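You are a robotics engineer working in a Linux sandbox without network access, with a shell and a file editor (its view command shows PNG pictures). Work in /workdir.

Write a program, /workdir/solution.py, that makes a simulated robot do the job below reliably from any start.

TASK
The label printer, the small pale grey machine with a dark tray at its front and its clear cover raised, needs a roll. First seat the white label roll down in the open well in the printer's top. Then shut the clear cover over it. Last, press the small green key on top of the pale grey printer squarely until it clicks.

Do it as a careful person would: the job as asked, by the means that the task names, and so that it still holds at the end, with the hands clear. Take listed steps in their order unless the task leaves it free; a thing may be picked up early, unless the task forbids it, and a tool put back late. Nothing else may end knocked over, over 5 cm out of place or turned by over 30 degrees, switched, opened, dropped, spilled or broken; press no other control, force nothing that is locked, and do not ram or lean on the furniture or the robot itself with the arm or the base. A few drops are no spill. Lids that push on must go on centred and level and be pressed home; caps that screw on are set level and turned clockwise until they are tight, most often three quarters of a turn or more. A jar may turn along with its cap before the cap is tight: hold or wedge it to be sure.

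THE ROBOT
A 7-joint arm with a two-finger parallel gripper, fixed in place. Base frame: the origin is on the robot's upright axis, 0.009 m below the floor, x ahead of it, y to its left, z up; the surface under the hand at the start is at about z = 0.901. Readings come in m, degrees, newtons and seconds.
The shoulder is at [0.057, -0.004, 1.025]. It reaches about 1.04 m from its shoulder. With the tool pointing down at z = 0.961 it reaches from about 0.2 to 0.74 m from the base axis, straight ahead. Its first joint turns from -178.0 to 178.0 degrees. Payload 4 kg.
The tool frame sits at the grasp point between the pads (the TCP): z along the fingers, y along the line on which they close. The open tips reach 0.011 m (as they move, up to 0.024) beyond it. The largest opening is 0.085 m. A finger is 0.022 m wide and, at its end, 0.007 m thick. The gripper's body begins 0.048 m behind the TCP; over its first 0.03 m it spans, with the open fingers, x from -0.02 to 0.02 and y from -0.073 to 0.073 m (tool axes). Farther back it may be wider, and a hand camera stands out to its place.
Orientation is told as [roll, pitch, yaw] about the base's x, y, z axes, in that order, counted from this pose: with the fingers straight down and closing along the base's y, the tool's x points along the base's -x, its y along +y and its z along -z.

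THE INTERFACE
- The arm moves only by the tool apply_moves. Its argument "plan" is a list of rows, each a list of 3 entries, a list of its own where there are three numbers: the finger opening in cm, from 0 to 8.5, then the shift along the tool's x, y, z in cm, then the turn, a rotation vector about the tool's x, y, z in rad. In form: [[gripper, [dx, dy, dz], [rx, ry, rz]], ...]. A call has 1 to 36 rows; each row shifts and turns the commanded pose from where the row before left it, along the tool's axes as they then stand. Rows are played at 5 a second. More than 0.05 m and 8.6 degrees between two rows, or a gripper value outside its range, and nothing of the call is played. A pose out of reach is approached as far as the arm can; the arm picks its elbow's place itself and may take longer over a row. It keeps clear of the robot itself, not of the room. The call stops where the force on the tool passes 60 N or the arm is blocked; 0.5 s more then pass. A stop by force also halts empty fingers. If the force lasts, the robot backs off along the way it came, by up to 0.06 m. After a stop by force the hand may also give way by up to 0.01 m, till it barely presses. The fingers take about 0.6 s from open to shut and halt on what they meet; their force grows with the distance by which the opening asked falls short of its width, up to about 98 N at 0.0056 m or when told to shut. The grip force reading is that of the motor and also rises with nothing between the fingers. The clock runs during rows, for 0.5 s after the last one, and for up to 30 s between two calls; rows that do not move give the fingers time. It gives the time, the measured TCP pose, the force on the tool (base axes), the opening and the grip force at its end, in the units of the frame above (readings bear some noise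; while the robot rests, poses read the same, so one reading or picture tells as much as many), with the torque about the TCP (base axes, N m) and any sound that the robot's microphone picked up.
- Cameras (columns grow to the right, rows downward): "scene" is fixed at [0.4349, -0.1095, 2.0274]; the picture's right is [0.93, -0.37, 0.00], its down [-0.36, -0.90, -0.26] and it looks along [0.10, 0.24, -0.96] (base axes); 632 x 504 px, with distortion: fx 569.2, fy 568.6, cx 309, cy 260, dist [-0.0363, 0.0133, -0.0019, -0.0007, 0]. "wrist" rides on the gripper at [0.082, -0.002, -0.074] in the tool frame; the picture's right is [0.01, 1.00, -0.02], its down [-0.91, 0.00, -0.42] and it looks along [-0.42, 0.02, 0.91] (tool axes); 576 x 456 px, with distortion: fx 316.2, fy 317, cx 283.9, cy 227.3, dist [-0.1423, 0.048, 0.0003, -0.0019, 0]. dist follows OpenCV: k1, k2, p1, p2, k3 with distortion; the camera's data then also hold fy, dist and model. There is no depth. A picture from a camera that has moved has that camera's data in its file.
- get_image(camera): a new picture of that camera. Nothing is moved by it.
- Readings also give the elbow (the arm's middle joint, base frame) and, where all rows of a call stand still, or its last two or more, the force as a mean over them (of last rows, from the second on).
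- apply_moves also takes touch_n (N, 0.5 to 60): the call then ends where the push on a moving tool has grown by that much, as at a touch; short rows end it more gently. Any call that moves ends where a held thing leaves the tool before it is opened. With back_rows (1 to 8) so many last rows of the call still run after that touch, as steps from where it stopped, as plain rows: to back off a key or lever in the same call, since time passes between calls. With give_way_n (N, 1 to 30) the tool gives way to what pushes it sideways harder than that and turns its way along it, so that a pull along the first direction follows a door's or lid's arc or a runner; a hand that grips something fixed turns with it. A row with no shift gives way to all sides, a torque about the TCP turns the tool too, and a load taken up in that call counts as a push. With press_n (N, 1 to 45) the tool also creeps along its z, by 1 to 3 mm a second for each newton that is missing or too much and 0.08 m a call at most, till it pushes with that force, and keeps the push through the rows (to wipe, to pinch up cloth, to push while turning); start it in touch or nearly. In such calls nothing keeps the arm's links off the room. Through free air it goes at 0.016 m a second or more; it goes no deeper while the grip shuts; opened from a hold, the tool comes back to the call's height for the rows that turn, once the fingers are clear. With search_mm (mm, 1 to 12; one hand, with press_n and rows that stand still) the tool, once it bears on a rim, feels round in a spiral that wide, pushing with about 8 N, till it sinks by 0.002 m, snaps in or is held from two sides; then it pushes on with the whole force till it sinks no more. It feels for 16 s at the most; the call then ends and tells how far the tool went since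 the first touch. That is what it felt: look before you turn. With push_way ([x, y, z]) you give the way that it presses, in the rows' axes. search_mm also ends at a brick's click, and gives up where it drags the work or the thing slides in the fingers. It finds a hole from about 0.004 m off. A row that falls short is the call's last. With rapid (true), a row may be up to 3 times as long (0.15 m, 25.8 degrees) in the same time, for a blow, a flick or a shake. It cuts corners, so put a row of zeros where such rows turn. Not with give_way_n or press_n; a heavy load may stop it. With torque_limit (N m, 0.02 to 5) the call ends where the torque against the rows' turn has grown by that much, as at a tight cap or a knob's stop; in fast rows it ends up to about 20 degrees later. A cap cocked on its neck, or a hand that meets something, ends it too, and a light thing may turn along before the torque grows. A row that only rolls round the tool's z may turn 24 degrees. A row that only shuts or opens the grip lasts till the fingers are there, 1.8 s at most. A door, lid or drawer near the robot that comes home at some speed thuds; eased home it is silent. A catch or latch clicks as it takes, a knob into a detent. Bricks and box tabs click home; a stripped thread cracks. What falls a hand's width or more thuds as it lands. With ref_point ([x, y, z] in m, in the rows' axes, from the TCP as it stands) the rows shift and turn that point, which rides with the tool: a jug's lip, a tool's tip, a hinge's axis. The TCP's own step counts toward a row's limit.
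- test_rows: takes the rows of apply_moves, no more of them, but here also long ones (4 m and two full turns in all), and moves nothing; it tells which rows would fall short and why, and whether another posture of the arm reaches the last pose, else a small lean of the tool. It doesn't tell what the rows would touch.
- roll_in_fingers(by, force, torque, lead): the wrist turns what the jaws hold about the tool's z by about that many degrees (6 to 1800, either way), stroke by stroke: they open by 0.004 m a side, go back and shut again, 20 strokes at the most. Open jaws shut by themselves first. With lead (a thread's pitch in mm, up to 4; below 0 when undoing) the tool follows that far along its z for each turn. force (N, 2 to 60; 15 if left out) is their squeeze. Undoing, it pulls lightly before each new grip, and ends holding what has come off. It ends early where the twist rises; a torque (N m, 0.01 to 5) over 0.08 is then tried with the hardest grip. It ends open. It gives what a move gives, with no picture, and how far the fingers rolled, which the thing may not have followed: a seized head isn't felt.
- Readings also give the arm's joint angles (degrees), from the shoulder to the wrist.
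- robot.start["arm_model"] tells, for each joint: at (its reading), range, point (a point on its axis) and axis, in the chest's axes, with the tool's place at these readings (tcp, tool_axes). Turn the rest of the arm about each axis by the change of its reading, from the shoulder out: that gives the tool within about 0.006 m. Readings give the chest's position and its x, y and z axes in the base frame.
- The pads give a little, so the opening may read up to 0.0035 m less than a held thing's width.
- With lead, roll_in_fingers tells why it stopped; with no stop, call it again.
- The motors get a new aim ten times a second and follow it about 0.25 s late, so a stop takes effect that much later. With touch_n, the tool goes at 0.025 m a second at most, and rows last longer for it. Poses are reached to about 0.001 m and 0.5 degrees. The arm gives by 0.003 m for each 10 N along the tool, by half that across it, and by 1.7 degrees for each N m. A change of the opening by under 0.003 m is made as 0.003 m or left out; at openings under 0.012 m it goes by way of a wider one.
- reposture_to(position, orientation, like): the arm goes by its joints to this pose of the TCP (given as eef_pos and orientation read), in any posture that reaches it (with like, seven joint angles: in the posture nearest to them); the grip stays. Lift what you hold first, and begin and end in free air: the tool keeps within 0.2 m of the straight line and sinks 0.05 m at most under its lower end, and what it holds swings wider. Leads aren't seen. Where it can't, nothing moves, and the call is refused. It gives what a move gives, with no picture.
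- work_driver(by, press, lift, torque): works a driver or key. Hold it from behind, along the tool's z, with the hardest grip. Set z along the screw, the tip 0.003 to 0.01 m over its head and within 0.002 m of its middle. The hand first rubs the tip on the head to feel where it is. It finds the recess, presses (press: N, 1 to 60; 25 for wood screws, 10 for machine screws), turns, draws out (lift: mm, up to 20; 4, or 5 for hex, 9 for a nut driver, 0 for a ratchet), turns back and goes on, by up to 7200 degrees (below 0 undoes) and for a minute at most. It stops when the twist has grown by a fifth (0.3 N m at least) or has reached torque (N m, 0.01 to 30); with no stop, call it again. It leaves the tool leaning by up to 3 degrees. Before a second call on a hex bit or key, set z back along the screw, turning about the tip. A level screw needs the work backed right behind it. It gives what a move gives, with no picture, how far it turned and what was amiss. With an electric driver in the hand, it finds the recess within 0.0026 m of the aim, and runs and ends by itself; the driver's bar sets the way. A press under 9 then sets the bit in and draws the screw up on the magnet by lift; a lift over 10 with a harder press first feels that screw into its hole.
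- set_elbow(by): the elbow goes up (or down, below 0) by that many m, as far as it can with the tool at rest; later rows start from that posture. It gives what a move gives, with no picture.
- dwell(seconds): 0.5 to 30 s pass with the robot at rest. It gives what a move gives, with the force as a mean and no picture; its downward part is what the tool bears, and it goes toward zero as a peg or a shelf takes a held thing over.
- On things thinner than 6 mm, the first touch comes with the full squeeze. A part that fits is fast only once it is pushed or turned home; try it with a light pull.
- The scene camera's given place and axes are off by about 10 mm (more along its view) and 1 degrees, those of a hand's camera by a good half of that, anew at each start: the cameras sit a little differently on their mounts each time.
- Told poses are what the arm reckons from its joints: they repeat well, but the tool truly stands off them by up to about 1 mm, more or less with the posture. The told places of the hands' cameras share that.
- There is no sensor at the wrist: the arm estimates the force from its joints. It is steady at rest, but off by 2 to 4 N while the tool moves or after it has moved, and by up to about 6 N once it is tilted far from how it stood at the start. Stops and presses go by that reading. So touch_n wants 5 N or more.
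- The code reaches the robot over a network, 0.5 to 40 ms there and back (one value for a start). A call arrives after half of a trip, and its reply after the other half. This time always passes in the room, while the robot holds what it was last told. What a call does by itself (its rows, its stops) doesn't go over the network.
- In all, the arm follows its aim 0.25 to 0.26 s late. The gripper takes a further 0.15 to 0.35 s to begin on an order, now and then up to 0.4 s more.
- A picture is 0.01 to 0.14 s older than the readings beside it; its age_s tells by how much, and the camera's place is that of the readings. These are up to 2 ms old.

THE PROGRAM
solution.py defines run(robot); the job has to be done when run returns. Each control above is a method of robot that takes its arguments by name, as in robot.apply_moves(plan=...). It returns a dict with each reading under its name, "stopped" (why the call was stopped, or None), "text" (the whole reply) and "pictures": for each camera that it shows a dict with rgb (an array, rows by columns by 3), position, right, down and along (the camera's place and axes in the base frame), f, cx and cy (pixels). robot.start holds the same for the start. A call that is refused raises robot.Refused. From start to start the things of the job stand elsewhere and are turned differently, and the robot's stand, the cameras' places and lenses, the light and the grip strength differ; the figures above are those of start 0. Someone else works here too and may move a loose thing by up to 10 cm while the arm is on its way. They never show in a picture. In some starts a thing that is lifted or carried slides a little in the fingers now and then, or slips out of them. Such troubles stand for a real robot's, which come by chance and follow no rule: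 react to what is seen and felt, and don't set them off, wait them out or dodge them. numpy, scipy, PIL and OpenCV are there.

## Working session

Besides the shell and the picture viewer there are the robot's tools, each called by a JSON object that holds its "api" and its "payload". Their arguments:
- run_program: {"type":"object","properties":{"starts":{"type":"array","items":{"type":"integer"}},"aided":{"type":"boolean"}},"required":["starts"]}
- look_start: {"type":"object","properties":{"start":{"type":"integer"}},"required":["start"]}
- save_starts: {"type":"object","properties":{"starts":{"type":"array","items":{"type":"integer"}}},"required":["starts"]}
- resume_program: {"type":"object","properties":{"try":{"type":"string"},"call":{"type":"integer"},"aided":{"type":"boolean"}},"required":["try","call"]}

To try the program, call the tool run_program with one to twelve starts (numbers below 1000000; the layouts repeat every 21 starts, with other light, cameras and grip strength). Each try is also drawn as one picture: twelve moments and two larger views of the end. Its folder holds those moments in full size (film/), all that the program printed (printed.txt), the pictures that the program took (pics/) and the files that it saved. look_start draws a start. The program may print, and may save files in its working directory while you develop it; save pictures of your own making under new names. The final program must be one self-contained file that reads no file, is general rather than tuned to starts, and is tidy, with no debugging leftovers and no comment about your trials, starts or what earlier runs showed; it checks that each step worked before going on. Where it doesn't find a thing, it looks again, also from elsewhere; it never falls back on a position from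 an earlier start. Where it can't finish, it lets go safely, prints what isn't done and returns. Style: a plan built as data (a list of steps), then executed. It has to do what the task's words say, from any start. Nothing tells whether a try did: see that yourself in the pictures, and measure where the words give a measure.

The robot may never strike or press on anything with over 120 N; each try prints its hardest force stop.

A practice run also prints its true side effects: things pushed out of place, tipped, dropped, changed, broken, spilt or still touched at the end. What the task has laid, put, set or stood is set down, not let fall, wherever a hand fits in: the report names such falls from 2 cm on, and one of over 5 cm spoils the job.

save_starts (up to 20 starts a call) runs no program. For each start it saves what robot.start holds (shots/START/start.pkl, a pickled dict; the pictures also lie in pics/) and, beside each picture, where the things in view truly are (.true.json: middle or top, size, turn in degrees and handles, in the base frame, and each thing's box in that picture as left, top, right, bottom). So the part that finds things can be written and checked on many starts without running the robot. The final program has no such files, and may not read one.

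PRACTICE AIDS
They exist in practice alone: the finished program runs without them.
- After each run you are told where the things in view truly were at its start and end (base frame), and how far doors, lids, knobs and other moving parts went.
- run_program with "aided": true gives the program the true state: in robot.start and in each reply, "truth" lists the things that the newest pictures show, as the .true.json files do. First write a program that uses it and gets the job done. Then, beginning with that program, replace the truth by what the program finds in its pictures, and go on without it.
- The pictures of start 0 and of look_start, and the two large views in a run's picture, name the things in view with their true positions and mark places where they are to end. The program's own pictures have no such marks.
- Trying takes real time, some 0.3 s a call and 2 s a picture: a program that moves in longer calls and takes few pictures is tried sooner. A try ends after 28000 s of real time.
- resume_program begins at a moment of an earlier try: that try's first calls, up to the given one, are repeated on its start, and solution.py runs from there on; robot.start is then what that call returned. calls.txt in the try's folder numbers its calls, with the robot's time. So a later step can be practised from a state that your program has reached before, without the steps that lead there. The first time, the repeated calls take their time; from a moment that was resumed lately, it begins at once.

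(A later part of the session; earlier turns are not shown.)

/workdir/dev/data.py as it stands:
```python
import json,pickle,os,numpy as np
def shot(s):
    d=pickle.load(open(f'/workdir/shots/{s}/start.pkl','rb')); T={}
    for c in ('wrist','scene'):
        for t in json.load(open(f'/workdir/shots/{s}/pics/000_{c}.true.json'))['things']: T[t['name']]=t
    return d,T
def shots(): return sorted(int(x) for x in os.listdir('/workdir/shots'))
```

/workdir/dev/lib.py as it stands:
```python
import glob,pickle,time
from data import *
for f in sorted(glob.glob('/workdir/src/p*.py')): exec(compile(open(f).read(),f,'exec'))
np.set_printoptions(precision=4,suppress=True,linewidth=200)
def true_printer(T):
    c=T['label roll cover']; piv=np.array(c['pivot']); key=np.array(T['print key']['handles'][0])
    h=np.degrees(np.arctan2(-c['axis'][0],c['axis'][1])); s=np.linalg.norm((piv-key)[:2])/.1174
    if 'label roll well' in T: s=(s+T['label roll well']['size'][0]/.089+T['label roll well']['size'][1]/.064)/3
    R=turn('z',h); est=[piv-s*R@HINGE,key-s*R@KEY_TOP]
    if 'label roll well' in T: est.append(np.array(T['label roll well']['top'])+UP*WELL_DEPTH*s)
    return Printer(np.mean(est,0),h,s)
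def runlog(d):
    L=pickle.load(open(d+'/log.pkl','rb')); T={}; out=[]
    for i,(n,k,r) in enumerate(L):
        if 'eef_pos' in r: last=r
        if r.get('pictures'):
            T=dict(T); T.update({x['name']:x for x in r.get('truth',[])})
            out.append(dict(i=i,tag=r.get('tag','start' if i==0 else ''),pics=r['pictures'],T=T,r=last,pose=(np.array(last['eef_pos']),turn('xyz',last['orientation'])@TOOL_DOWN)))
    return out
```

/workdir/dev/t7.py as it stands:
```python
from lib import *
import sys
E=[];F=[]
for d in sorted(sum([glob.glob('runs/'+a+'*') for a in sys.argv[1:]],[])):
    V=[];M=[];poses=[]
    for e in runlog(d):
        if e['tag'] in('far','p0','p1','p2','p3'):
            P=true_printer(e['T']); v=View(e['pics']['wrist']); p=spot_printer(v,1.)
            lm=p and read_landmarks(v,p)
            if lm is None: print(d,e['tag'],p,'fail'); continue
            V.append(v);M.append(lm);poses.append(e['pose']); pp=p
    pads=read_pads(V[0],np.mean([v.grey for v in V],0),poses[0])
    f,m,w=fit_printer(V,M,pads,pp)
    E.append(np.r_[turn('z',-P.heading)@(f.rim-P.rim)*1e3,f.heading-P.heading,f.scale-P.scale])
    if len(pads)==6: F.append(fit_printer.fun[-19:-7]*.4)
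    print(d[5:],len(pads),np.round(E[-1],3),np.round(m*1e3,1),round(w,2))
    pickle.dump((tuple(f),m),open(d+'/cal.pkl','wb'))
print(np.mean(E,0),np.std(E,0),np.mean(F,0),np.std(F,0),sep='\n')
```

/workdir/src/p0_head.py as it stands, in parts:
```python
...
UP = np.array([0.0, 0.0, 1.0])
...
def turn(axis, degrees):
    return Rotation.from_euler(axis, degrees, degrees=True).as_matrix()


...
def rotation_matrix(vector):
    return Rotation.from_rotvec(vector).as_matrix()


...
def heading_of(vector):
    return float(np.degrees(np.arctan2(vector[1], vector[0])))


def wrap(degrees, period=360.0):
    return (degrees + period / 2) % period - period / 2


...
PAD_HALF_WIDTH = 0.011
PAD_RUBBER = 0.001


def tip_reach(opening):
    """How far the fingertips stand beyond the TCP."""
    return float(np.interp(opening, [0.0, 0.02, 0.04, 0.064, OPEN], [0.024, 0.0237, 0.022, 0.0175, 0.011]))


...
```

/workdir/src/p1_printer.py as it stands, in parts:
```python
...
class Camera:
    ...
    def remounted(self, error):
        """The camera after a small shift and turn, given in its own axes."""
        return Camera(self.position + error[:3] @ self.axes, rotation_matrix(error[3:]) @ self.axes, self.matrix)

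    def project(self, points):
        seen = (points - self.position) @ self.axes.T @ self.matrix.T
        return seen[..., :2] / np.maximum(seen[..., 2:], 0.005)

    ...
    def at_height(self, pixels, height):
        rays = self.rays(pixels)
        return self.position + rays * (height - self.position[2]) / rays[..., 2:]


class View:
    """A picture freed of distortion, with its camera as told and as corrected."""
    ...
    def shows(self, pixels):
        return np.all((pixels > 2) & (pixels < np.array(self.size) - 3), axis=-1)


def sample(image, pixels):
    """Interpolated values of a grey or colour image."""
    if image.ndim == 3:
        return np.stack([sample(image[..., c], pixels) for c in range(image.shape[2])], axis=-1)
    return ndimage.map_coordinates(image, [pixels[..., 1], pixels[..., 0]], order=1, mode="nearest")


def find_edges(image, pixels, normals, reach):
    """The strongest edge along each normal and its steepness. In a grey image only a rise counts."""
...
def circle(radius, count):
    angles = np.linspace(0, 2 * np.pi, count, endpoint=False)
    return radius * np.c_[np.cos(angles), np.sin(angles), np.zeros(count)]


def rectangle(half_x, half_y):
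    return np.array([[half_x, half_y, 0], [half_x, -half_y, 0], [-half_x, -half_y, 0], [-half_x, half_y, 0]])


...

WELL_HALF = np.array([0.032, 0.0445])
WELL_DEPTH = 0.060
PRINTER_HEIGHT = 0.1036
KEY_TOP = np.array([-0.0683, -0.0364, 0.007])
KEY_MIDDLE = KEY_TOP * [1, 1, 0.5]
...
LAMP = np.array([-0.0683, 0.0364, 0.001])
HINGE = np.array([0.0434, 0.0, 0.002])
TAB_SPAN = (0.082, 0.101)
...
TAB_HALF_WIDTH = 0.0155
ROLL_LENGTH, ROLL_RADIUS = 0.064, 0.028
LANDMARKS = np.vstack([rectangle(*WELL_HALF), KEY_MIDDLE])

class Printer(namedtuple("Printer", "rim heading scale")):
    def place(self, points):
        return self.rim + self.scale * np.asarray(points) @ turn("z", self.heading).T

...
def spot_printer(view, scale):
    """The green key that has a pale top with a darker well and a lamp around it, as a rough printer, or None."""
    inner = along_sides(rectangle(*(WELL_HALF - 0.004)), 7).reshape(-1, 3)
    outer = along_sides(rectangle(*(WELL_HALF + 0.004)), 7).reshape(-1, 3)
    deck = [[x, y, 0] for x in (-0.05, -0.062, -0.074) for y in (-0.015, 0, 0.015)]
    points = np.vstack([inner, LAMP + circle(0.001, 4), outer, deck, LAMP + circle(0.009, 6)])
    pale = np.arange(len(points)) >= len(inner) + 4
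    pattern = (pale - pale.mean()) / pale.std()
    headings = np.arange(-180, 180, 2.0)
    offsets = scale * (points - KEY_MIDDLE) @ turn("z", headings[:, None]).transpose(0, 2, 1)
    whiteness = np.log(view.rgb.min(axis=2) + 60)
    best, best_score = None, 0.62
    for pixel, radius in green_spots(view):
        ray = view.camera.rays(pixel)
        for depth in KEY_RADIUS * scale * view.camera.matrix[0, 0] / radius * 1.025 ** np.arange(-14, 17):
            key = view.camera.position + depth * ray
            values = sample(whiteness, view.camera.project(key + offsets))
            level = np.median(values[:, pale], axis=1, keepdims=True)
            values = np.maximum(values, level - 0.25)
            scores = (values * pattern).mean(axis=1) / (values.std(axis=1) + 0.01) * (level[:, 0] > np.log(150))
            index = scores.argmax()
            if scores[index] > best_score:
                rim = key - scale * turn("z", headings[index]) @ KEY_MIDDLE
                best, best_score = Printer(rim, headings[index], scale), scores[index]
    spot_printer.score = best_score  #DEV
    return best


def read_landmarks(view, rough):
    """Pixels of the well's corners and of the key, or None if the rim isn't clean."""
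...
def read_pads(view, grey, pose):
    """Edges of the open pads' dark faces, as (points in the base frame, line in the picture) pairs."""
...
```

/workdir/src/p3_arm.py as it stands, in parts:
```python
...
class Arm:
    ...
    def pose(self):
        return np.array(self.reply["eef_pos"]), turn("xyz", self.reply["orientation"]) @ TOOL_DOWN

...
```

```bash
cd /workdir; cat > dev/t8.py <<'E'
from lib import *
D=[]
for d in sorted(glob.glob('runs/00[67]*')):
    V=[];M=[];poses=[]
    for e in runlog(d):
        if e['tag'] in('far','p0','p1','p2','p3'):
            P=true_printer(e['T']); v=View(e['pics']['wrist']); p=spot_printer(v,1.)
            V.append(v);M.append(read_landmarks(v,p));poses.append(e['pose'])
        if e['tag']=='h1': w=e['r']['gripper_width']
    pads=read_pads(V[0],np.mean([v.grey for v in V],0),poses[0])
    print(d,w/.064,P.scale)
    D.append((V,M,poses,pads,P))
for v in V: print(turn('z',-P.heading)@(v.told.position-P.rim))
def res(x):
    g=x[:10]*1e-3; out=[]
    for k,(V,M,poses,pads,P) in enumerate(D):
        y=x[10+11*k:21+11*k]
        LM=np.vstack([rectangle(*(WELL_HALF+g[:2])),KEY_MIDDLE+g[2:5]])+UP*g[5]
        pts=Printer(P.rim+y[:3],P.heading+y[3],P.scale+y[4]).place(LM)
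        cams=[v.told.remounted(y[5:]) for v in V]
        out+=[(c.project(pts)-m).ravel()/.4 for c,m in zip(cams,M)]
        for j,(ends,line) in enumerate(pads):
            sd=-1 if j<3 else 1
            dl=np.array([[[0,g[6]*sd,0],[0,g[9]*sd,0]],[[0,0,g[7]]]*2,[[g[8],0,0]]*2][j%3])
            out.append((cams[0].project(ends+dl@poses[0][1].T)@line[:2]+line[2])/.2)
        out.append(y/[.0006,.0006,.0006,.3,.004,.004,.004,.004,.008,.008,.008])
    return np.concatenate(out)
o=least_squares(res,np.zeros(10+11*len(D)),x_scale='jac'); print(o.x[:10],o.fun.std()); print(o.x[10:].reshape(-1,11)*1e3)
E
python3 dev/t8.py
```

```text
runs/006_start11 1.0062499999999999 1.0033956635814996
runs/006_start17 1.046875 1.0453039074835169
runs/006_start5 0.8999999999999999 0.9018292230218169
runs/006_start9 0.9375 1.031392711830586
runs/007_start12 0.8921874999999999 0.8961504496136561
runs/007_start15 0.9390625 0.9331570967076063
runs/007_start18 1.0062499999999999 1.0002204924765967
runs/007_start19 0.925 0.9224811848409514
runs/007_start25 1.0187499999999998 1.0141758415807267
runs/007_start3 0.90625 0.9070750188641137
runs/007_start31 0.9296874999999999 0.9344425345168815
runs/007_start6 0.9015625 0.8953692328880368
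[-0.2423 -0.011   0.4244]
[-0.1117 -0.002   0.2872]
[-0.0917  0.0038  0.2305]
[-0.0894 -0.0022  0.2108]
[-0.0957 -0.005   0.2294]
[-0.1305 -0.273   0.0476 -0.0204 -0.084  -1.1919  0.4663  0.5161  0.1478  0.4498] 0.8272438624798378
[[  -0.231     0.3446    0.3173  -27.3339    1.9639   -0.0816    2.0554    1.4871    9.5759   -5.9513   -1.2874]
 [   0.6617    0.669     0.2519  -32.9433   -0.8469   -2.2076   -2.2783    0.5415    4.652    -4.2346   -9.1367]
 [   0.241    -0.4578    0.3008  262.5153   -2.8106    3.5061    3.3907    5.8233    4.5626  -16.2377   -6.2394]
 [  -0.4117    0.333    -1.0423 -152.7999    0.9294   -3.2538    0.6387   -5.9724    1.3727   -5.5079    5.5183]
 [   0.4534   -0.3189    0.3301  -94.022     1.8636    0.4257    1.7966    0.5336    9.3631   -2.4361   -3.8732]
 [   0.3706   -0.4622    0.9498  229.0303    1.0998   -1.8476    3.8736   -6.4561   -1.915    -5.7363    3.8497]
 [   0.0442   -0.5817   -0.8064 -105.3411    1.3405    1.7362    2.4704    6.5833    0.344    -5.7923   -8.2903]
 [   0.4824    0.5313    0.7015   73.1916    0.7685    1.2133   -3.1093    1.5227    7.4204   12.4446    0.2251]
 [  -0.4649   -0.4923    0.736    -2.4216    1.6343   -2.6308   -1.7611   -4.3764   -1.9858    1.975    -0.497 ]
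 [   0.836    -0.2819   -0.1324   64.5439    0.2862   -3.487     0.8067    7.9518    7.4372   -5.4808    6.8574]
 [  -0.9436    0.1794   -1.6559  -81.8325   -5.3794   -1.3219    1.2212   -5.8404   10.2125   -3.7692   -2.199 ]
 [  -0.813    -1.0283    0.1237   27.9068   -1.3397   -3.7765   -4.7293    7.7051   -4.2428   -6.0021    3.8662]]
```

```bash
cd /workdir; python3 - <<'E'
s=open('src/p1_printer.py').read()
for a,b in (("[0.032, 0.0445]","[0.0319, 0.0443]"),("WELL_DEPTH = 0.060","WELL_DEPTH = 0.059"),("0.1036","0.1026"),("-0.0364, 0.007]","-0.0364, 0.0078]"),("[0.0434, 0.0, 0.002]","[0.0434, 0.0, 0.003]"),("ROLL_LENGTH, ROLL_RADIUS = 0.064, 0.028\n","")):
    assert a in s; s=s.replace(a,b)
s=s.replace('''    deck = [[x, y, 0] for x in (-0.05, -0.062, -0.074) for y in (-0.015, 0, 0.015)]
''','').replace("outer, deck,","outer, DECK,").replace("LANDMARKS = ","DECK = np.array([[x, y, 0] for x in (-0.05, -0.062, -0.074) for y in (-0.015, 0, 0.015)])\nLANDMARKS = ")
open('src/p1_printer.py','w').write(s)
s=open('src/p0_head.py').read()
s=s.replace("PAD_RUBBER = 0.001\n","PAD_RUBBER = 0.0014\n").replace("0.0175, 0.011]","0.0175, 0.0114]")
open('src/p0_head.py','w').write(s)
E
cat > src/p2_roll.py <<'E'
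# ---------------------------------------------------------------- the roll

ROLL_LENGTH, ROLL_RADIUS = 0.064, 0.028


class Roll(namedtuple("Roll", "centre axes scale")):
    """A cylinder along the third of its axes."""

    @classmethod
    def lying(cls, centre, heading, scale):
        return cls(centre, turn("z", heading) @ turn("y", 90), scale)

    @property
    def length(self):
        return ROLL_LENGTH * self.scale

    @property
    def radius(self):
        return ROLL_RADIUS * self.scale

    @property
    def upright(self):
        return abs(self.axes[2, 2]) > 0.7

    def seen_from(self, pose):
        """The roll in the axes of a pose."""
        return Roll(pose[1].T @ (self.centre - pose[0]), pose[1].T @ self.axes, self.scale)

    def carried_to(self, pose):
        """The roll, given in the axes of a pose, in the base frame."""
        return Roll(pose[0] + pose[1] @ self.centre, pose[1] @ self.axes, self.scale)

    def outline(self, camera, count=72):
        """Points of the roll that form its outline in a picture, their pixels and the outward normals there."""
        rims = np.vstack([circle(self.radius, 48) + UP * end * self.length / 2 for end in (-1, 1)])
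        rims = self.centre + rims @ self.axes.T
        hull = cv2.convexHull(np.float32(camera.project(rims)), returnPoints=False).ravel()
        loop = rims[np.r_[hull, hull[0]]]
        sides = np.diff(camera.project(loop), axis=0)
        lengths = np.linalg.norm(sides, axis=1) + 1e-9
        way = np.r_[0, np.cumsum(lengths)]
        stops = (np.arange(count) + 0.5) * way[-1] / count
        points = np.stack([np.interp(stops, way, column) for column in loop.T], axis=1)
        normals = (sides[:, ::-1] * [1, -1] / lengths[:, None])[np.searchsorted(way, stops) - 1]
        return points, camera.project(points), normals


def white_of(view, printer):
    """The colour that this camera gives to something pale, taken from the printer's top."""
    colour = np.median(sample(view.rgb, view.camera.project(printer.place(DECK))), axis=0)
    return colour / colour.max()


def whiteness(view, white):
    """High where the picture is both bright and free of colour."""
    balanced = np.log(view.rgb / white + 20)
    lowest = balanced.min(axis=2)
    return np.maximum(lowest - 1.5 * np.maximum(balanced.max(axis=2) - lowest - 0.08, 0), 3.5)


def fit_roll(views, guess, freedom=(0.02, 0.02, 0.02, 0.2, 0.2), reaches=(6, 3, 2)):
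    """Draw a roll onto the edges in the views; also gives the least share of its outline that one of them confirms.

    freedom tells how far it may shift along its three axes and turn about the first two."""
    def changed(x):
        return Roll(guess.centre + guess.axes @ x[:3], guess.axes @ rotation_matrix([x[3], x[4], 0]), guess.scale)

    def gaps(x):
        roll = changed(x)
        return np.array([((camera.project(roll.centre + local @ roll.axes.T) - edge) * normals).sum(axis=1)
                         for camera, local, edge, normals in matches])

    change = np.zeros(5)
    for reach in reaches:
        current, matches, sharp = changed(change), [], []
        for view in views:
            points, pixels, normals = current.outline(view.camera)
            edge, steepness = find_edges(view.rgb, pixels, normals, reach)
            matches.append((view.camera, (points - current.centre) @ current.axes, edge, normals))
            sharp.append((steepness > 5) & view.shows(edge))
        change = least_squares(lambda x: np.r_[np.arctan(gaps(x) / (0.4 * reach))[np.array(sharp)], x / freedom],
                               change, x_scale=[0.001, 0.001, 0.001, 0.02, 0.02], max_nfev=15).x
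    return changed(change), float(((np.abs(gaps(change)) < 1.1) & sharp).mean(axis=1).min())


def likeness(view, paleness, roll, shifts=np.zeros((1, 2))):
    """How much the picture looks like a plain white roll with this outline, for each shift of the outline."""
    _, pixels, normals = roll.outline(view.camera, 40)
    middle = pixels.mean(axis=0)
    gap = max(1.5, 0.09 * np.linalg.norm(pixels - middle, axis=1).mean())
    core = np.vstack([middle + share * (pixels[::2] - middle) for share in (0.2, 0.45, 0.7)])
    inside, outside, core = (sample(paleness, part + shifts[:, None])
                             for part in (pixels - gap * normals, pixels + gap * normals, core))
    flaws = np.clip(np.percentile(core, 75, axis=1, keepdims=True) - np.hstack([core, inside]) - 0.45, 0, 0.2) / 0.2
    return np.tanh((inside - outside) / 0.2).mean(axis=1) - flaws.mean(axis=1)


def spot_rolls(view, white, floors, scale):
    """Rolls that rest at one of these heights, lying or standing, the likeliest first."""
    paleness = whiteness(view, white)
    camera = view.camera
    radius = ROLL_RADIUS * scale
    found = []
    for floor in floors:
        size = radius * camera.matrix[0, 0] * abs(camera.axes[2, 2]) / max(camera.position[2] - floor - radius, 0.08)
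        disc = cv2.getStructuringElement(cv2.MORPH_ELLIPSE, (int(0.9 * size) | 1,) * 2)
        solid = cv2.morphologyEx(np.float32(paleness), cv2.MORPH_OPEN, disc)
        blobs = cv2.GaussianBlur(solid, (0, 0), 0.5 * size) - cv2.GaussianBlur(solid, (0, 0), 1.2 * size)
        peaks = np.argwhere((blobs == ndimage.maximum_filter(blobs, int(size))) & (solid > np.log(110)))
        shifts = np.mgrid[-7:8, -7:8].reshape(2, -1).T * 0.08 * size
        for peak in sorted(peaks, key=lambda p: -blobs[tuple(p)])[:14]:
            centre = camera.at_height(peak[::-1], floor + radius)
            if (centre - camera.position) @ camera.axes[2] < 0.06:
                continue
            guesses = [Roll.lying(centre, heading, scale) for heading in range(0, 180, 10)]
            guesses.append(Roll(camera.at_height(peak[::-1], floor + ROLL_LENGTH * scale / 2), np.eye(3), scale))
            scores = np.array([likeness(view, paleness, guess, shifts) for guess in guesses])
            for index in np.argsort(-scores.max(axis=1))[:3]:
                if scores[index].max() > 0.4:
                    guess = guesses[index]
                    place = camera.at_height(peak[::-1] + shifts[scores[index].argmax()], guess.centre[2])
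                    freedom = (0.02, 0.02, 0.002, 0.02, 0.02) if guess.upright else (0.002, 0.02, 0.02, 0.3, 0.03)
                    roll, support = fit_roll([view], guess._replace(centre=place), freedom, (1.5 + 0.1 * size, 2, 2))
                    found.append((support * likeness(view, paleness, roll)[0], roll))
    rolls = []
    spot_rolls.scores = []  #DEV
    for score, roll in sorted(found, key=lambda pair: -pair[0]):
        if score > 0.25 and all(np.linalg.norm((roll.centre - other.centre)[:2]) > 0.04 for other in rolls):
            rolls.append(roll)
            spot_rolls.scores.append(round(score, 2))  #DEV
    return rolls


E
python3 dev/t7.py 006 007 | tail -4
cat > dev/t9.py <<'E'
from lib import *
def show(tag,v,wh,P,T):
    t=time.time(); R=spot_rolls(v,wh,[P.table],P.scale); r=T['label roll']
    if not R: print(tag,'NONE'); return
    e=(R[0].centre-r['centre'])*1e3; dy=wrap(heading_of(R[0].axes[:,2])-r['yaw'],180)
    return np.round(e,1),round(dy,1),R[0].upright,list(map(float,spot_rolls.scores)),round(time.time()-t,1)
best=[];sec=[]
for s in shots():
    d,T=shot(s); P=true_printer(T); v=View(d['pictures']['scene']); p=spot_printer(v,P.scale)
    o=show(s,v,white_of(v,p),P,T)
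    if o:
        best.append(o[3][0]); sec+=o[3][1:2]
        if np.abs(o[0]).max()>45 or abs(o[1])>10 or o[3][0]<.7: print(s,*o)
print(sorted(best)[:10],sorted(sec)[-10:])
for d in sorted(glob.glob('runs/00[67]*')):
    f,m=pickle.load(open(d+'/cal.pkl','rb')); f=Printer(*f)
    for e in runlog(d):
        if e['tag']=='p2': wh=white_of(View(e['pics']['wrist'],m),f)
        if e['tag'] in('r0','r1','r2'):
            o=show(d+e['tag'],View(e['pics']['wrist'],m),wh,true_printer(e['T']),e['T'])
            if o: print(d[9:],e['tag'],*o)
E
python3 dev/t9.py
```

```text
[-0.1112 -0.1436  0.101  -0.0237 -0.0018]
[0.9132 0.5186 2.0362 0.1489 0.0064]
[ 0.0259  0.0493 -0.096  -0.0287 -0.1028 -0.108   0.0027  0.0393  0.0518  0.0283 -0.0702  0.0069]
[0.0992 0.0998 0.1957 0.1802 0.1361 0.1714 0.1028 0.1526 0.0999 0.1195 0.1368 0.1347]
22 [-6.7 -3.1  0.5] -2.0 False [0.6899999976158142, 0.5199999809265137] 0.6
25 [-29.6   6.4   1.6] 0.5 False [0.699999988079071] 0.6
30 [17.3 15.8  1.3] -0.6 False [0.6700000166893005, 0.38999998569488525, 0.3400000035762787, 0.33000001311302185, 0.25999999046325684] 0.6
46 [ 4.3 -5.7 -0.1] -0.9 False [0.3799999952316284] 0.5
[0.3799999952316284, 0.6700000166893005, 0.6899999976158142, 0.699999988079071, 0.7300000190734863, 0.7300000190734863, 0.7400000095367432, 0.75, 0.7699999809265137, 0.7699999809265137] [0.5799999833106995, 0.5899999737739563, 0.5899999737739563, 0.5899999737739563, 0.5899999737739563, 0.6000000238418579, 0.6100000143051147, 0.6100000143051147, 0.6399999856948853, 0.6700000166893005]
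start11 r0 [1.5 1.  4.3] -0.1 False [1.0, 0.25] 0.5
start11 r1 [-0.4  0.1  3.8] -0.2 False [1.0] 0.6
start11 r2 [-0.6  0.9  2.3] -0.3 False [1.0] 0.5
start17 r0 [2.2 0.  4.5] -0.4 False [1.0] 0.5
start17 r1 [0.1 0.4 3.1] -0.1 False [1.0] 0.5
start17 r2 [0.1 0.5 1.7] -0.2 False [0.7400000095367432] 0.5
start5 r0 [ 1.4 -0.   4.5] -0.2 False [0.8199999928474426] 0.5
start5 r1 [-0.  -0.   3.9] -0.5 False [1.0] 0.5
start5 r2 [-0.3 -0.3  2. ] -0.3 False [0.9100000262260437] 0.5
start9 r0 [-1.   0.2  2.9] 0.0 False [0.9700000286102295] 0.4
start9 r1 [-1.2  0.6  3.7] 0.0 False [1.0] 0.5
start9 r2 [-0.7  1.5  0.9] 0.0 False [0.75] 0.5
start12 r0 [ 2.1 -1.4  4.3] 0.1 False [0.9800000190734863] 0.5
start12 r1 [-0.3 -0.4  4.5] 0.2 False [1.0, 0.3700000047683716] 0.6
start12 r2 [ 0.4 -0.2  3.1] 0.1 False [0.8299999833106995] 0.5
start15 r0 [ 2.8 -0.6  4.1] 0.3 False [0.9599999785423279, 0.30000001192092896] 0.4
start15 r1 [ 1.4 -0.2  4.7] 0.4 False [1.0] 0.5
start15 r2 [1.1 0.2 2.7] 0.4 False [1.0] 0.5
start18 r0 [ 2.6 -1.1  5.6] -0.1 False [0.949999988079071] 0.6
start18 r1 [-0.1 -1.1  4.3] 0.5 False [1.0] 0.5
start18 r2 [ 0.1 -0.7  2.2] 0.2 False [0.7400000095367432] 0.5
start19 r0 [ 3.7 -0.   5.5] -0.4 False [1.0] 0.6
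start19 r1 [ 1.9 -0.5  5.8] -0.3 False [1.0] 0.6
start19 r2 [1.9 0.2 3.4] -0.5 False [0.8100000023841858] 0.6
start25 r0 [1.8 0.8 5.3] -0.0 False [1.0] 0.5
start25 r1 [-0.3  0.4  4.3] -0.2 False [1.0] 0.5
start25 r2 [-0.5 -0.4  2.3] 0.0 False [0.7400000095367432] 0.4
start3 r0 [ 1.  -0.   3.7] -0.8 False [0.9800000190734863, 0.27000001072883606] 0.5
start3 r1 [0.2 1.1 3.4] -0.6 False [1.0] 0.6
start3 r2 [-0.1  0.   1.8] -0.5 False [0.7699999809265137] 0.6
start3 r1 [1.3 0.5 2.9] -0.3 False [1.0] 0.4
start3 r2 [ 0.1 -0.4  1.7] 0.4 False [0.8500000238418579] 0.6
start31 r0 [0.  0.5 2.2] -0.3 False [0.9900000095367432] 0.5
start31 r1 [-1.1 -0.2  1.8] 0.1 False [1.0, 0.28999999165534973, 0.25999999046325684] 0.5
start31 r2 [-0.9  0.3  0.2] 0.1 False [1.0] 0.5
start6 r0 [ 0.5 -1.3  4.7] -0.1 False [1.0, 0.30000001192092896] 0.5
start6 r1 [-0.3 -0.2  3.3] -0.4 False [1.0] 0.5
start6 r2 [ 0.3 -1.2  2.4] -0.4 False [0.9800000190734863] 0.5
```

```bash
cd /workdir; cat > dev/t10.py <<'E'
from lib import *
ims=[];A={}
for d in sorted(glob.glob('runs/00[67]*')):
    if d.endswith('t9'): continue
    f,m=pickle.load(open(d+'/cal.pkl','rb')); f=Printer(*f)
    for e in runlog(d):
        if e['tag'] in('r1','r2','r3','h1'):
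            P=true_printer(e['T']); r=e['T']['label roll']; v=View(e['pics']['wrist'],m)
            R=Roll.lying(np.array(r['centre']),r['yaw'],P.scale)
            pts,px,n=R.outline(v.camera); ed,st=find_edges(v.rgb,px,n,7); g=((ed-px)*n).sum(1)
            loc=(pts-R.centre)@R.axes; k=np.linalg.norm(R.centre-v.camera.position)/v.camera.matrix[0,0]*1e3
            side=np.abs(loc[:,2])<.025*P.scale; end=(np.abs(loc[:,2])>.0319*P.scale)&(np.abs(loc[:,1])<.02)
            o=[np.mean([np.median(g[side&(loc[:,1]*q>0)]) for q in(-1,1)]),np.mean([np.median(g[end&(loc[:,2]*q>0)]) for q in(-1,1)])]
            A.setdefault(e['tag'],[]).append(np.r_[o,np.array(o)*k])
            if e['tag']=='r2' and len(ims)<4:
                R2,_=fit_roll([v],R)
                im=cv2.resize(np.uint8(v.rgb),None,fx=3,fy=3,interpolation=cv2.INTER_CUBIC)
                for q in R2.outline(v.camera)[1]: cv2.circle(im,tuple(np.int32(q*3+1.5)),1,(255,0,0),-1)
                c=np.int32(px.mean(0)*3); ims.append(im[c[1]-200:c[1]+200,c[0]-215:c[0]+215])
for k,a in A.items(): print(k,np.mean(a,0),np.std(a,0))
cv2.imwrite('pics/a.png',np.hstack(ims)[...,::-1])
E
python3 dev/t10.py
```

```text
r1 [0.8646 0.3437 0.8318 0.3259] [0.2006 0.1702 0.1346 0.1422]
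r2 [1.2708 0.3854 0.8582 0.2559] [0.3055 0.2758 0.1589 0.1836]
r3 [2.0312 1.0625 0.9075 0.5079] [0.5581 0.747  0.194  0.4501]
h1 [ 1.9318 -0.1364  0.849  -0.056 ] [0.4259 0.5097 0.1868 0.2263]
```

View /workdir/pics/a.png

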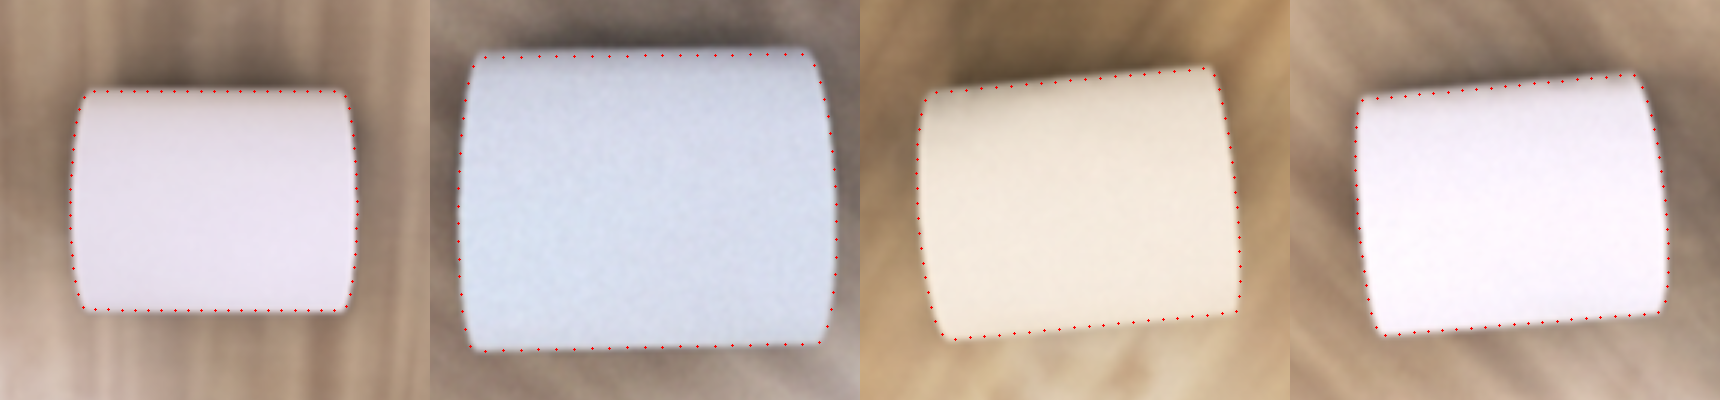

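```bash
cd /workdir && ls . src dev runs && cat src/p0_head.py src/p1_printer.py
```

```text
.:
dev
pics
runs
shots
solution.py
src
start0
summ.py

dev:
base.py
cam.py
data.py
e1.py
e2.py
e3.py
hook.py
lib.py
mont.py
t1.py
t10.py
t2.py
t3.py
t4.py
t5.py
t6.py
t7.py
t8.py
t9.py

runs:
002_start0
003_start0
006_start11
006_start17
006_start5
006_start9
007_start12
007_start15
007_start18
007_start19
007_start25
007_start3
007_start31
007_start6

src:
p0_head.py
p1_printer.py
p2_roll.py
p3_arm.py
"""Load the label printer: seat the roll in the well, shut the clear cover, press the green key."""
from collections import namedtuple

import cv2
import numpy as np
from scipy import ndimage
from scipy.optimize import least_squares
from scipy.spatial import cKDTree
from scipy.spatial.transform import Rotation

UP = np.array([0.0, 0.0, 1.0])
TOOL_DOWN = np.diag([-1.0, 1.0, -1.0])


class Failed(Exception):
    """A step did not work out."""


# ---------------------------------------------------------------- geometry

def turn(axis, degrees):
    return Rotation.from_euler(axis, degrees, degrees=True).as_matrix()


def rotation_vector(matrix):
    return Rotation.from_matrix(matrix).as_rotvec()


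def rotation_matrix(vector):
    return Rotation.from_rotvec(vector).as_matrix()


def direction(heading):
    return turn("z", heading)[:, 0]


def heading_of(vector):
    return float(np.degrees(np.arctan2(vector[1], vector[0])))


def wrap(degrees, period=360.0):
    return (degrees + period / 2) % period - period / 2


def attitude(heading, lean, spin=0.0):
    """Tool axes with the fingers leaning toward a heading; without spin the camera is on that side."""
    return turn("z", heading) @ turn("y", -lean) @ turn("z", 180 + spin) @ TOOL_DOWN


# ---------------------------------------------------------------- the hand

OPEN = 0.085
PAD_HALF_WIDTH = 0.011
PAD_RUBBER = 0.0014


def tip_reach(opening):
    """How far the fingertips stand beyond the TCP."""
    return float(np.interp(opening, [0.0, 0.02, 0.04, 0.064, OPEN], [0.024, 0.0237, 0.022, 0.0175, 0.0114]))


def heel(opening):
    """The edge of the fingertips that is lowest when the tool leans, in tool axes."""
    return np.array([-PAD_HALF_WIDTH, 0.0, tip_reach(opening)])


# ---------------------------------------------------------------- pictures

class Camera:
    """A pinhole camera in the base frame."""

    def __init__(self, position, axes, matrix):
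        self.position, self.axes, self.matrix = position, axes, matrix

    def remounted(self, error):
        """The camera after a small shift and turn, given in its own axes."""
        return Camera(self.position + error[:3] @ self.axes, rotation_matrix(error[3:]) @ self.axes, self.matrix)

    def project(self, points):
        seen = (points - self.position) @ self.axes.T @ self.matrix.T
        return seen[..., :2] / np.maximum(seen[..., 2:], 0.005)

    def rays(self, pixels):
        flat = (pixels - self.matrix[:2, 2]) / self.matrix.diagonal()[:2]
        return flat @ self.axes[:2] + self.axes[2]

    def at_height(self, pixels, height):
        rays = self.rays(pixels)
        return self.position + rays * (height - self.position[2]) / rays[..., 2:]


class View:
    """A picture freed of distortion, with its camera as told and as corrected."""

    def __init__(self, picture, mount_error=np.zeros(6)):
        matrix = np.array([[picture["f"], 0, picture["cx"]],
                           [0, picture.get("fy", picture["f"]), picture["cy"]], [0, 0, 1.0]])
        self.told = Camera(np.array(picture["position"], float),
                           np.array([picture["right"], picture["down"], picture["along"]], float), matrix)
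        self.camera = self.told.remounted(mount_error)
        self.size = picture["rgb"].shape[1::-1]
        maps = cv2.initUndistortRectifyMap(matrix, np.array(picture.get("dist", np.zeros(5)), float), None, matrix,
                                           self.size, cv2.CV_32FC1)
        plain = cv2.remap(np.float32(picture["rgb"]), *maps, cv2.INTER_CUBIC, borderMode=cv2.BORDER_REPLICATE)
        self.rgb = np.clip(cv2.GaussianBlur(plain, (0, 0), 0.7), 0, 255)
        self.grey = self.rgb.mean(axis=2)

    def shows(self, pixels):
        return np.all((pixels > 2) & (pixels < np.array(self.size) - 3), axis=-1)


def sample(image, pixels):
    """Interpolated values of a grey or colour image."""
    if image.ndim == 3:
        return np.stack([sample(image[..., c], pixels) for c in range(image.shape[2])], axis=-1)
    return ndimage.map_coordinates(image, [pixels[..., 1], pixels[..., 0]], order=1, mode="nearest")


def find_edges(image, pixels, normals, reach):
    """The strongest edge along each normal and its steepness. In a grey image only a rise counts."""
    steps = np.arange(-reach - 1, reach + 1.01, 0.25)
    profile = sample(image, pixels[:, None] + steps[:, None] * normals[:, None])
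    slope = 4 * ndimage.gaussian_filter1d(profile, 2.0, axis=1, order=1, mode="nearest")[:, 4:-4]
    if image.ndim == 3:
        slope = np.linalg.norm(slope, axis=2)
    return pixels + steps[4:-4][slope.argmax(axis=1), None] * normals, slope.max(axis=1)


def outward_normal(pixels, inside):
    normal = (pixels[-1] - pixels[0])[::-1] * [1, -1]
    return normal * np.sign(normal @ (pixels[0] - inside)) / np.linalg.norm(normal)


def find_line(grey, pixels, inside, reach):
    """The straight border of a dark patch near a row of pixels, as a homogeneous line, or None."""
    if len(pixels) < 10:
        return None
    edge, steepness = find_edges(grey, pixels, np.tile(outward_normal(pixels, inside), (len(pixels), 1)), reach)
    dx, dy, x, y = cv2.fitLine(np.float32(edge), cv2.DIST_L1, 0, 0.01, 0.001).ravel().astype(float)
    line = np.array([dy, -dx, dx * y - dy * x])
    return line if np.median(np.abs(edge @ line[:2] + line[2])) < 0.6 and np.median(steepness) > 2 else None


def circle(radius, count):
    angles = np.linspace(0, 2 * np.pi, count, endpoint=False)
    return radius * np.c_[np.cos(angles), np.sin(angles), np.zeros(count)]


def rectangle(half_x, half_y):
    return np.array([[half_x, half_y, 0], [half_x, -half_y, 0], [-half_x, -half_y, 0], [-half_x, half_y, 0]])


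def along_sides(corners, count):
    """Points on each side of a polygon, short of its corners."""
    share = np.linspace(0.1, 0.9, count)[:, None]
    return corners[:, None] + share * (np.roll(corners, -1, axis=0) - corners)[:, None]


# ---------------------------------------------------------------- the printer
# Its shape at scale 1, from the middle of the well's rim: x toward the hinge, y to the left, z up.

WELL_HALF = np.array([0.0319, 0.0443])
WELL_DEPTH = 0.059
PRINTER_HEIGHT = 0.1026
KEY_TOP = np.array([-0.0683, -0.0364, 0.0078])
KEY_MIDDLE = KEY_TOP * [1, 1, 0.5]
KEY_RADIUS = 0.009
LAMP = np.array([-0.0683, 0.0364, 0.001])
HINGE = np.array([0.0434, 0.0, 0.003])
TAB_SPAN = (0.082, 0.101)
TAB_FACES = (0.0085, 0.0125)
TAB_HALF_WIDTH = 0.0155
DECK = np.array([[x, y, 0] for x in (-0.05, -0.062, -0.074) for y in (-0.015, 0, 0.015)])
LANDMARKS = np.vstack([rectangle(*WELL_HALF), KEY_MIDDLE])


class Printer(namedtuple("Printer", "rim heading scale")):
    def place(self, points):
        return self.rim + self.scale * np.asarray(points) @ turn("z", self.heading).T

    @property
    def back(self):
        return direction(self.heading)

    @property
    def table(self):
        return self.rim[2] - PRINTER_HEIGHT * self.scale

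    def on_cover(self, angle, radius, above, side=0.0):
        """Points that ride on the cover, when it is open by angle."""
        points = np.stack(np.broadcast_arrays(-np.asarray(radius), side, above), axis=-1)
        return self.place(HINGE + points @ turn("y", angle).T)


def green_spots(view):
    """Middle and radius, in pixels, of each compact patch of pure green."""
    red, green, blue = np.moveaxis(view.rgb, 2, 0)
    excess = (green - np.maximum(red, blue)) / (green + 25)
    count, labels, stats, _ = cv2.connectedComponentsWithStats(np.uint8(excess > 0.13))
    spots = []
    for label in range(1, count):
        width, height, area = stats[label, 2:]
        if area >= 12 and area > 0.45 * width * height and max(width, height) < 2.2 * min(width, height):
            patch = ndimage.binary_fill_holes(labels == label)
            spots.append((np.argwhere(patch).mean(axis=0)[::-1], np.sqrt(patch.sum() / np.pi)))
    return spots


def spot_printer(view, scale):
    """The green key that has a pale top with a darker well and a lamp around it, as a rough printer, or None."""
    inner = along_sides(rectangle(*(WELL_HALF - 0.004)), 7).reshape(-1, 3)
    outer = along_sides(rectangle(*(WELL_HALF + 0.004)), 7).reshape(-1, 3)
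    points = np.vstack([inner, LAMP + circle(0.001, 4), outer, DECK, LAMP + circle(0.009, 6)])
    pale = np.arange(len(points)) >= len(inner) + 4
    pattern = (pale - pale.mean()) / pale.std()
    headings = np.arange(-180, 180, 2.0)
    offsets = scale * (points - KEY_MIDDLE) @ turn("z", headings[:, None]).transpose(0, 2, 1)
    whiteness = np.log(view.rgb.min(axis=2) + 60)
    best, best_score = None, 0.62
    for pixel, radius in green_spots(view):
        ray = view.camera.rays(pixel)
        for depth in KEY_RADIUS * scale * view.camera.matrix[0, 0] / radius * 1.025 ** np.arange(-14, 17):
            key = view.camera.position + depth * ray
            values = sample(whiteness, view.camera.project(key + offsets))
            level = np.median(values[:, pale], axis=1, keepdims=True)
            values = np.maximum(values, level - 0.25)
            scores = (values * pattern).mean(axis=1) / (values.std(axis=1) + 0.01) * (level[:, 0] > np.log(150))
            index = scores.argmax()
            if scores[index] > best_score:
                rim = key - scale * turn("z", headings[index]) @ KEY_MIDDLE
                best, best_score = Printer(rim, headings[index], scale), scores[index]
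    spot_printer.score = best_score  #DEV
    return best


def read_landmarks(view, rough):
    """Pixels of the well's corners and of the key, or None if the rim isn't clean."""
    pixels = view.camera.project(rough.place(LANDMARKS))
    corners, middle = pixels[:4], pixels[:4].mean(axis=0)
    level = np.median(sample(view.grey, middle + 1.12 * (along_sides(corners, 8) - middle)))
    passes = [(np.maximum(view.grey, 0.85 * level), 2 + 0.04 * np.linalg.norm(corners[0] - corners[1])),
              (view.grey, 1.5)]
    for image, reach in passes:
        lines = [find_line(image, side, middle, reach) for side in along_sides(corners, 30)]
        if any(line is None for line in lines):
            return None
        crossings = np.cross(np.roll(lines, 1, axis=0), lines)
        corners = crossings[:, :2] / crossings[:, 2:]
    return np.vstack([corners, pixels[4]]) if view.shows(corners).all() else None


def read_pads(view, grey, pose):
    """Edges of the open pads' dark faces, as (points in the base frame, line in the picture) pairs."""
    tip = tip_reach(OPEN)
    edges = np.array([[[PAD_HALF_WIDTH, OPEN / 2 + PAD_RUBBER, tip - 0.026], [PAD_HALF_WIDTH, OPEN / 2 + PAD_RUBBER, tip - 0.005]],
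                      [[0.006, OPEN / 2, tip], [-0.006, OPEN / 2, tip]],
                      [[-PAD_HALF_WIDTH, OPEN / 2, tip - 0.005], [-PAD_HALF_WIDTH, OPEN / 2, tip - 0.022]]])
    shifts = np.mgrid[-45:46, -45:46].reshape(2, -1).T
    found = []
    for side in (-1, 1):
        ends = pose[0] + (edges * [1, side, 1]) @ pose[1].T
        pixels = view.told.project(np.linspace(ends[:, 0], ends[:, 1], 20, axis=1))
        middle = pixels.mean(axis=(0, 1))
        normals = np.array([outward_normal(edge, middle) for edge in pixels])[:, None]
        moved = pixels + shifts[:, None, None]
        rise = np.log((sample(grey, moved + 3 * normals) + 10) / (sample(grey, moved - 3 * normals) + 10))
        shift = shifts[np.minimum(rise, 0.5).sum(axis=(1, 2)).argmax()]
        for points, edge in zip(ends, pixels + shift):
            line = find_line(grey, edge[view.shows(edge)], middle + shift, 4)
            if line is not None:
                found.append((points, line))
    return found


def fit_printer(views, landmarks, pads, rough):
    """The printer, and the error in the hand camera's mounting, that explain the views and the pads in the first."""
    def misfit(x):
        points = Printer(x[:3], x[3], x[4]).place(LANDMARKS)
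        cameras = [view.told.remounted(x[5:]) for view in views]
        errors = [(camera.project(points) - pixels).ravel() / 0.6 for camera, pixels in zip(cameras, landmarks)]
        errors += [(cameras[0].project(ends) @ line[:2] + line[2]) / 0.4 for ends, line in pads]
        return np.concatenate(errors + [[(x[4] - 1) / 0.08], x[5:8] / 0.004, x[8:] / 0.008])

    fit = least_squares(misfit, np.r_[rough.rim, rough.heading, rough.scale, np.zeros(6)], x_scale="jac")
    fit_printer.fun = fit.fun  #DEV
    return Printer(fit.x[:3], *fit.x[3:5]), fit.x[5:], np.abs(fit.fun).max()
```

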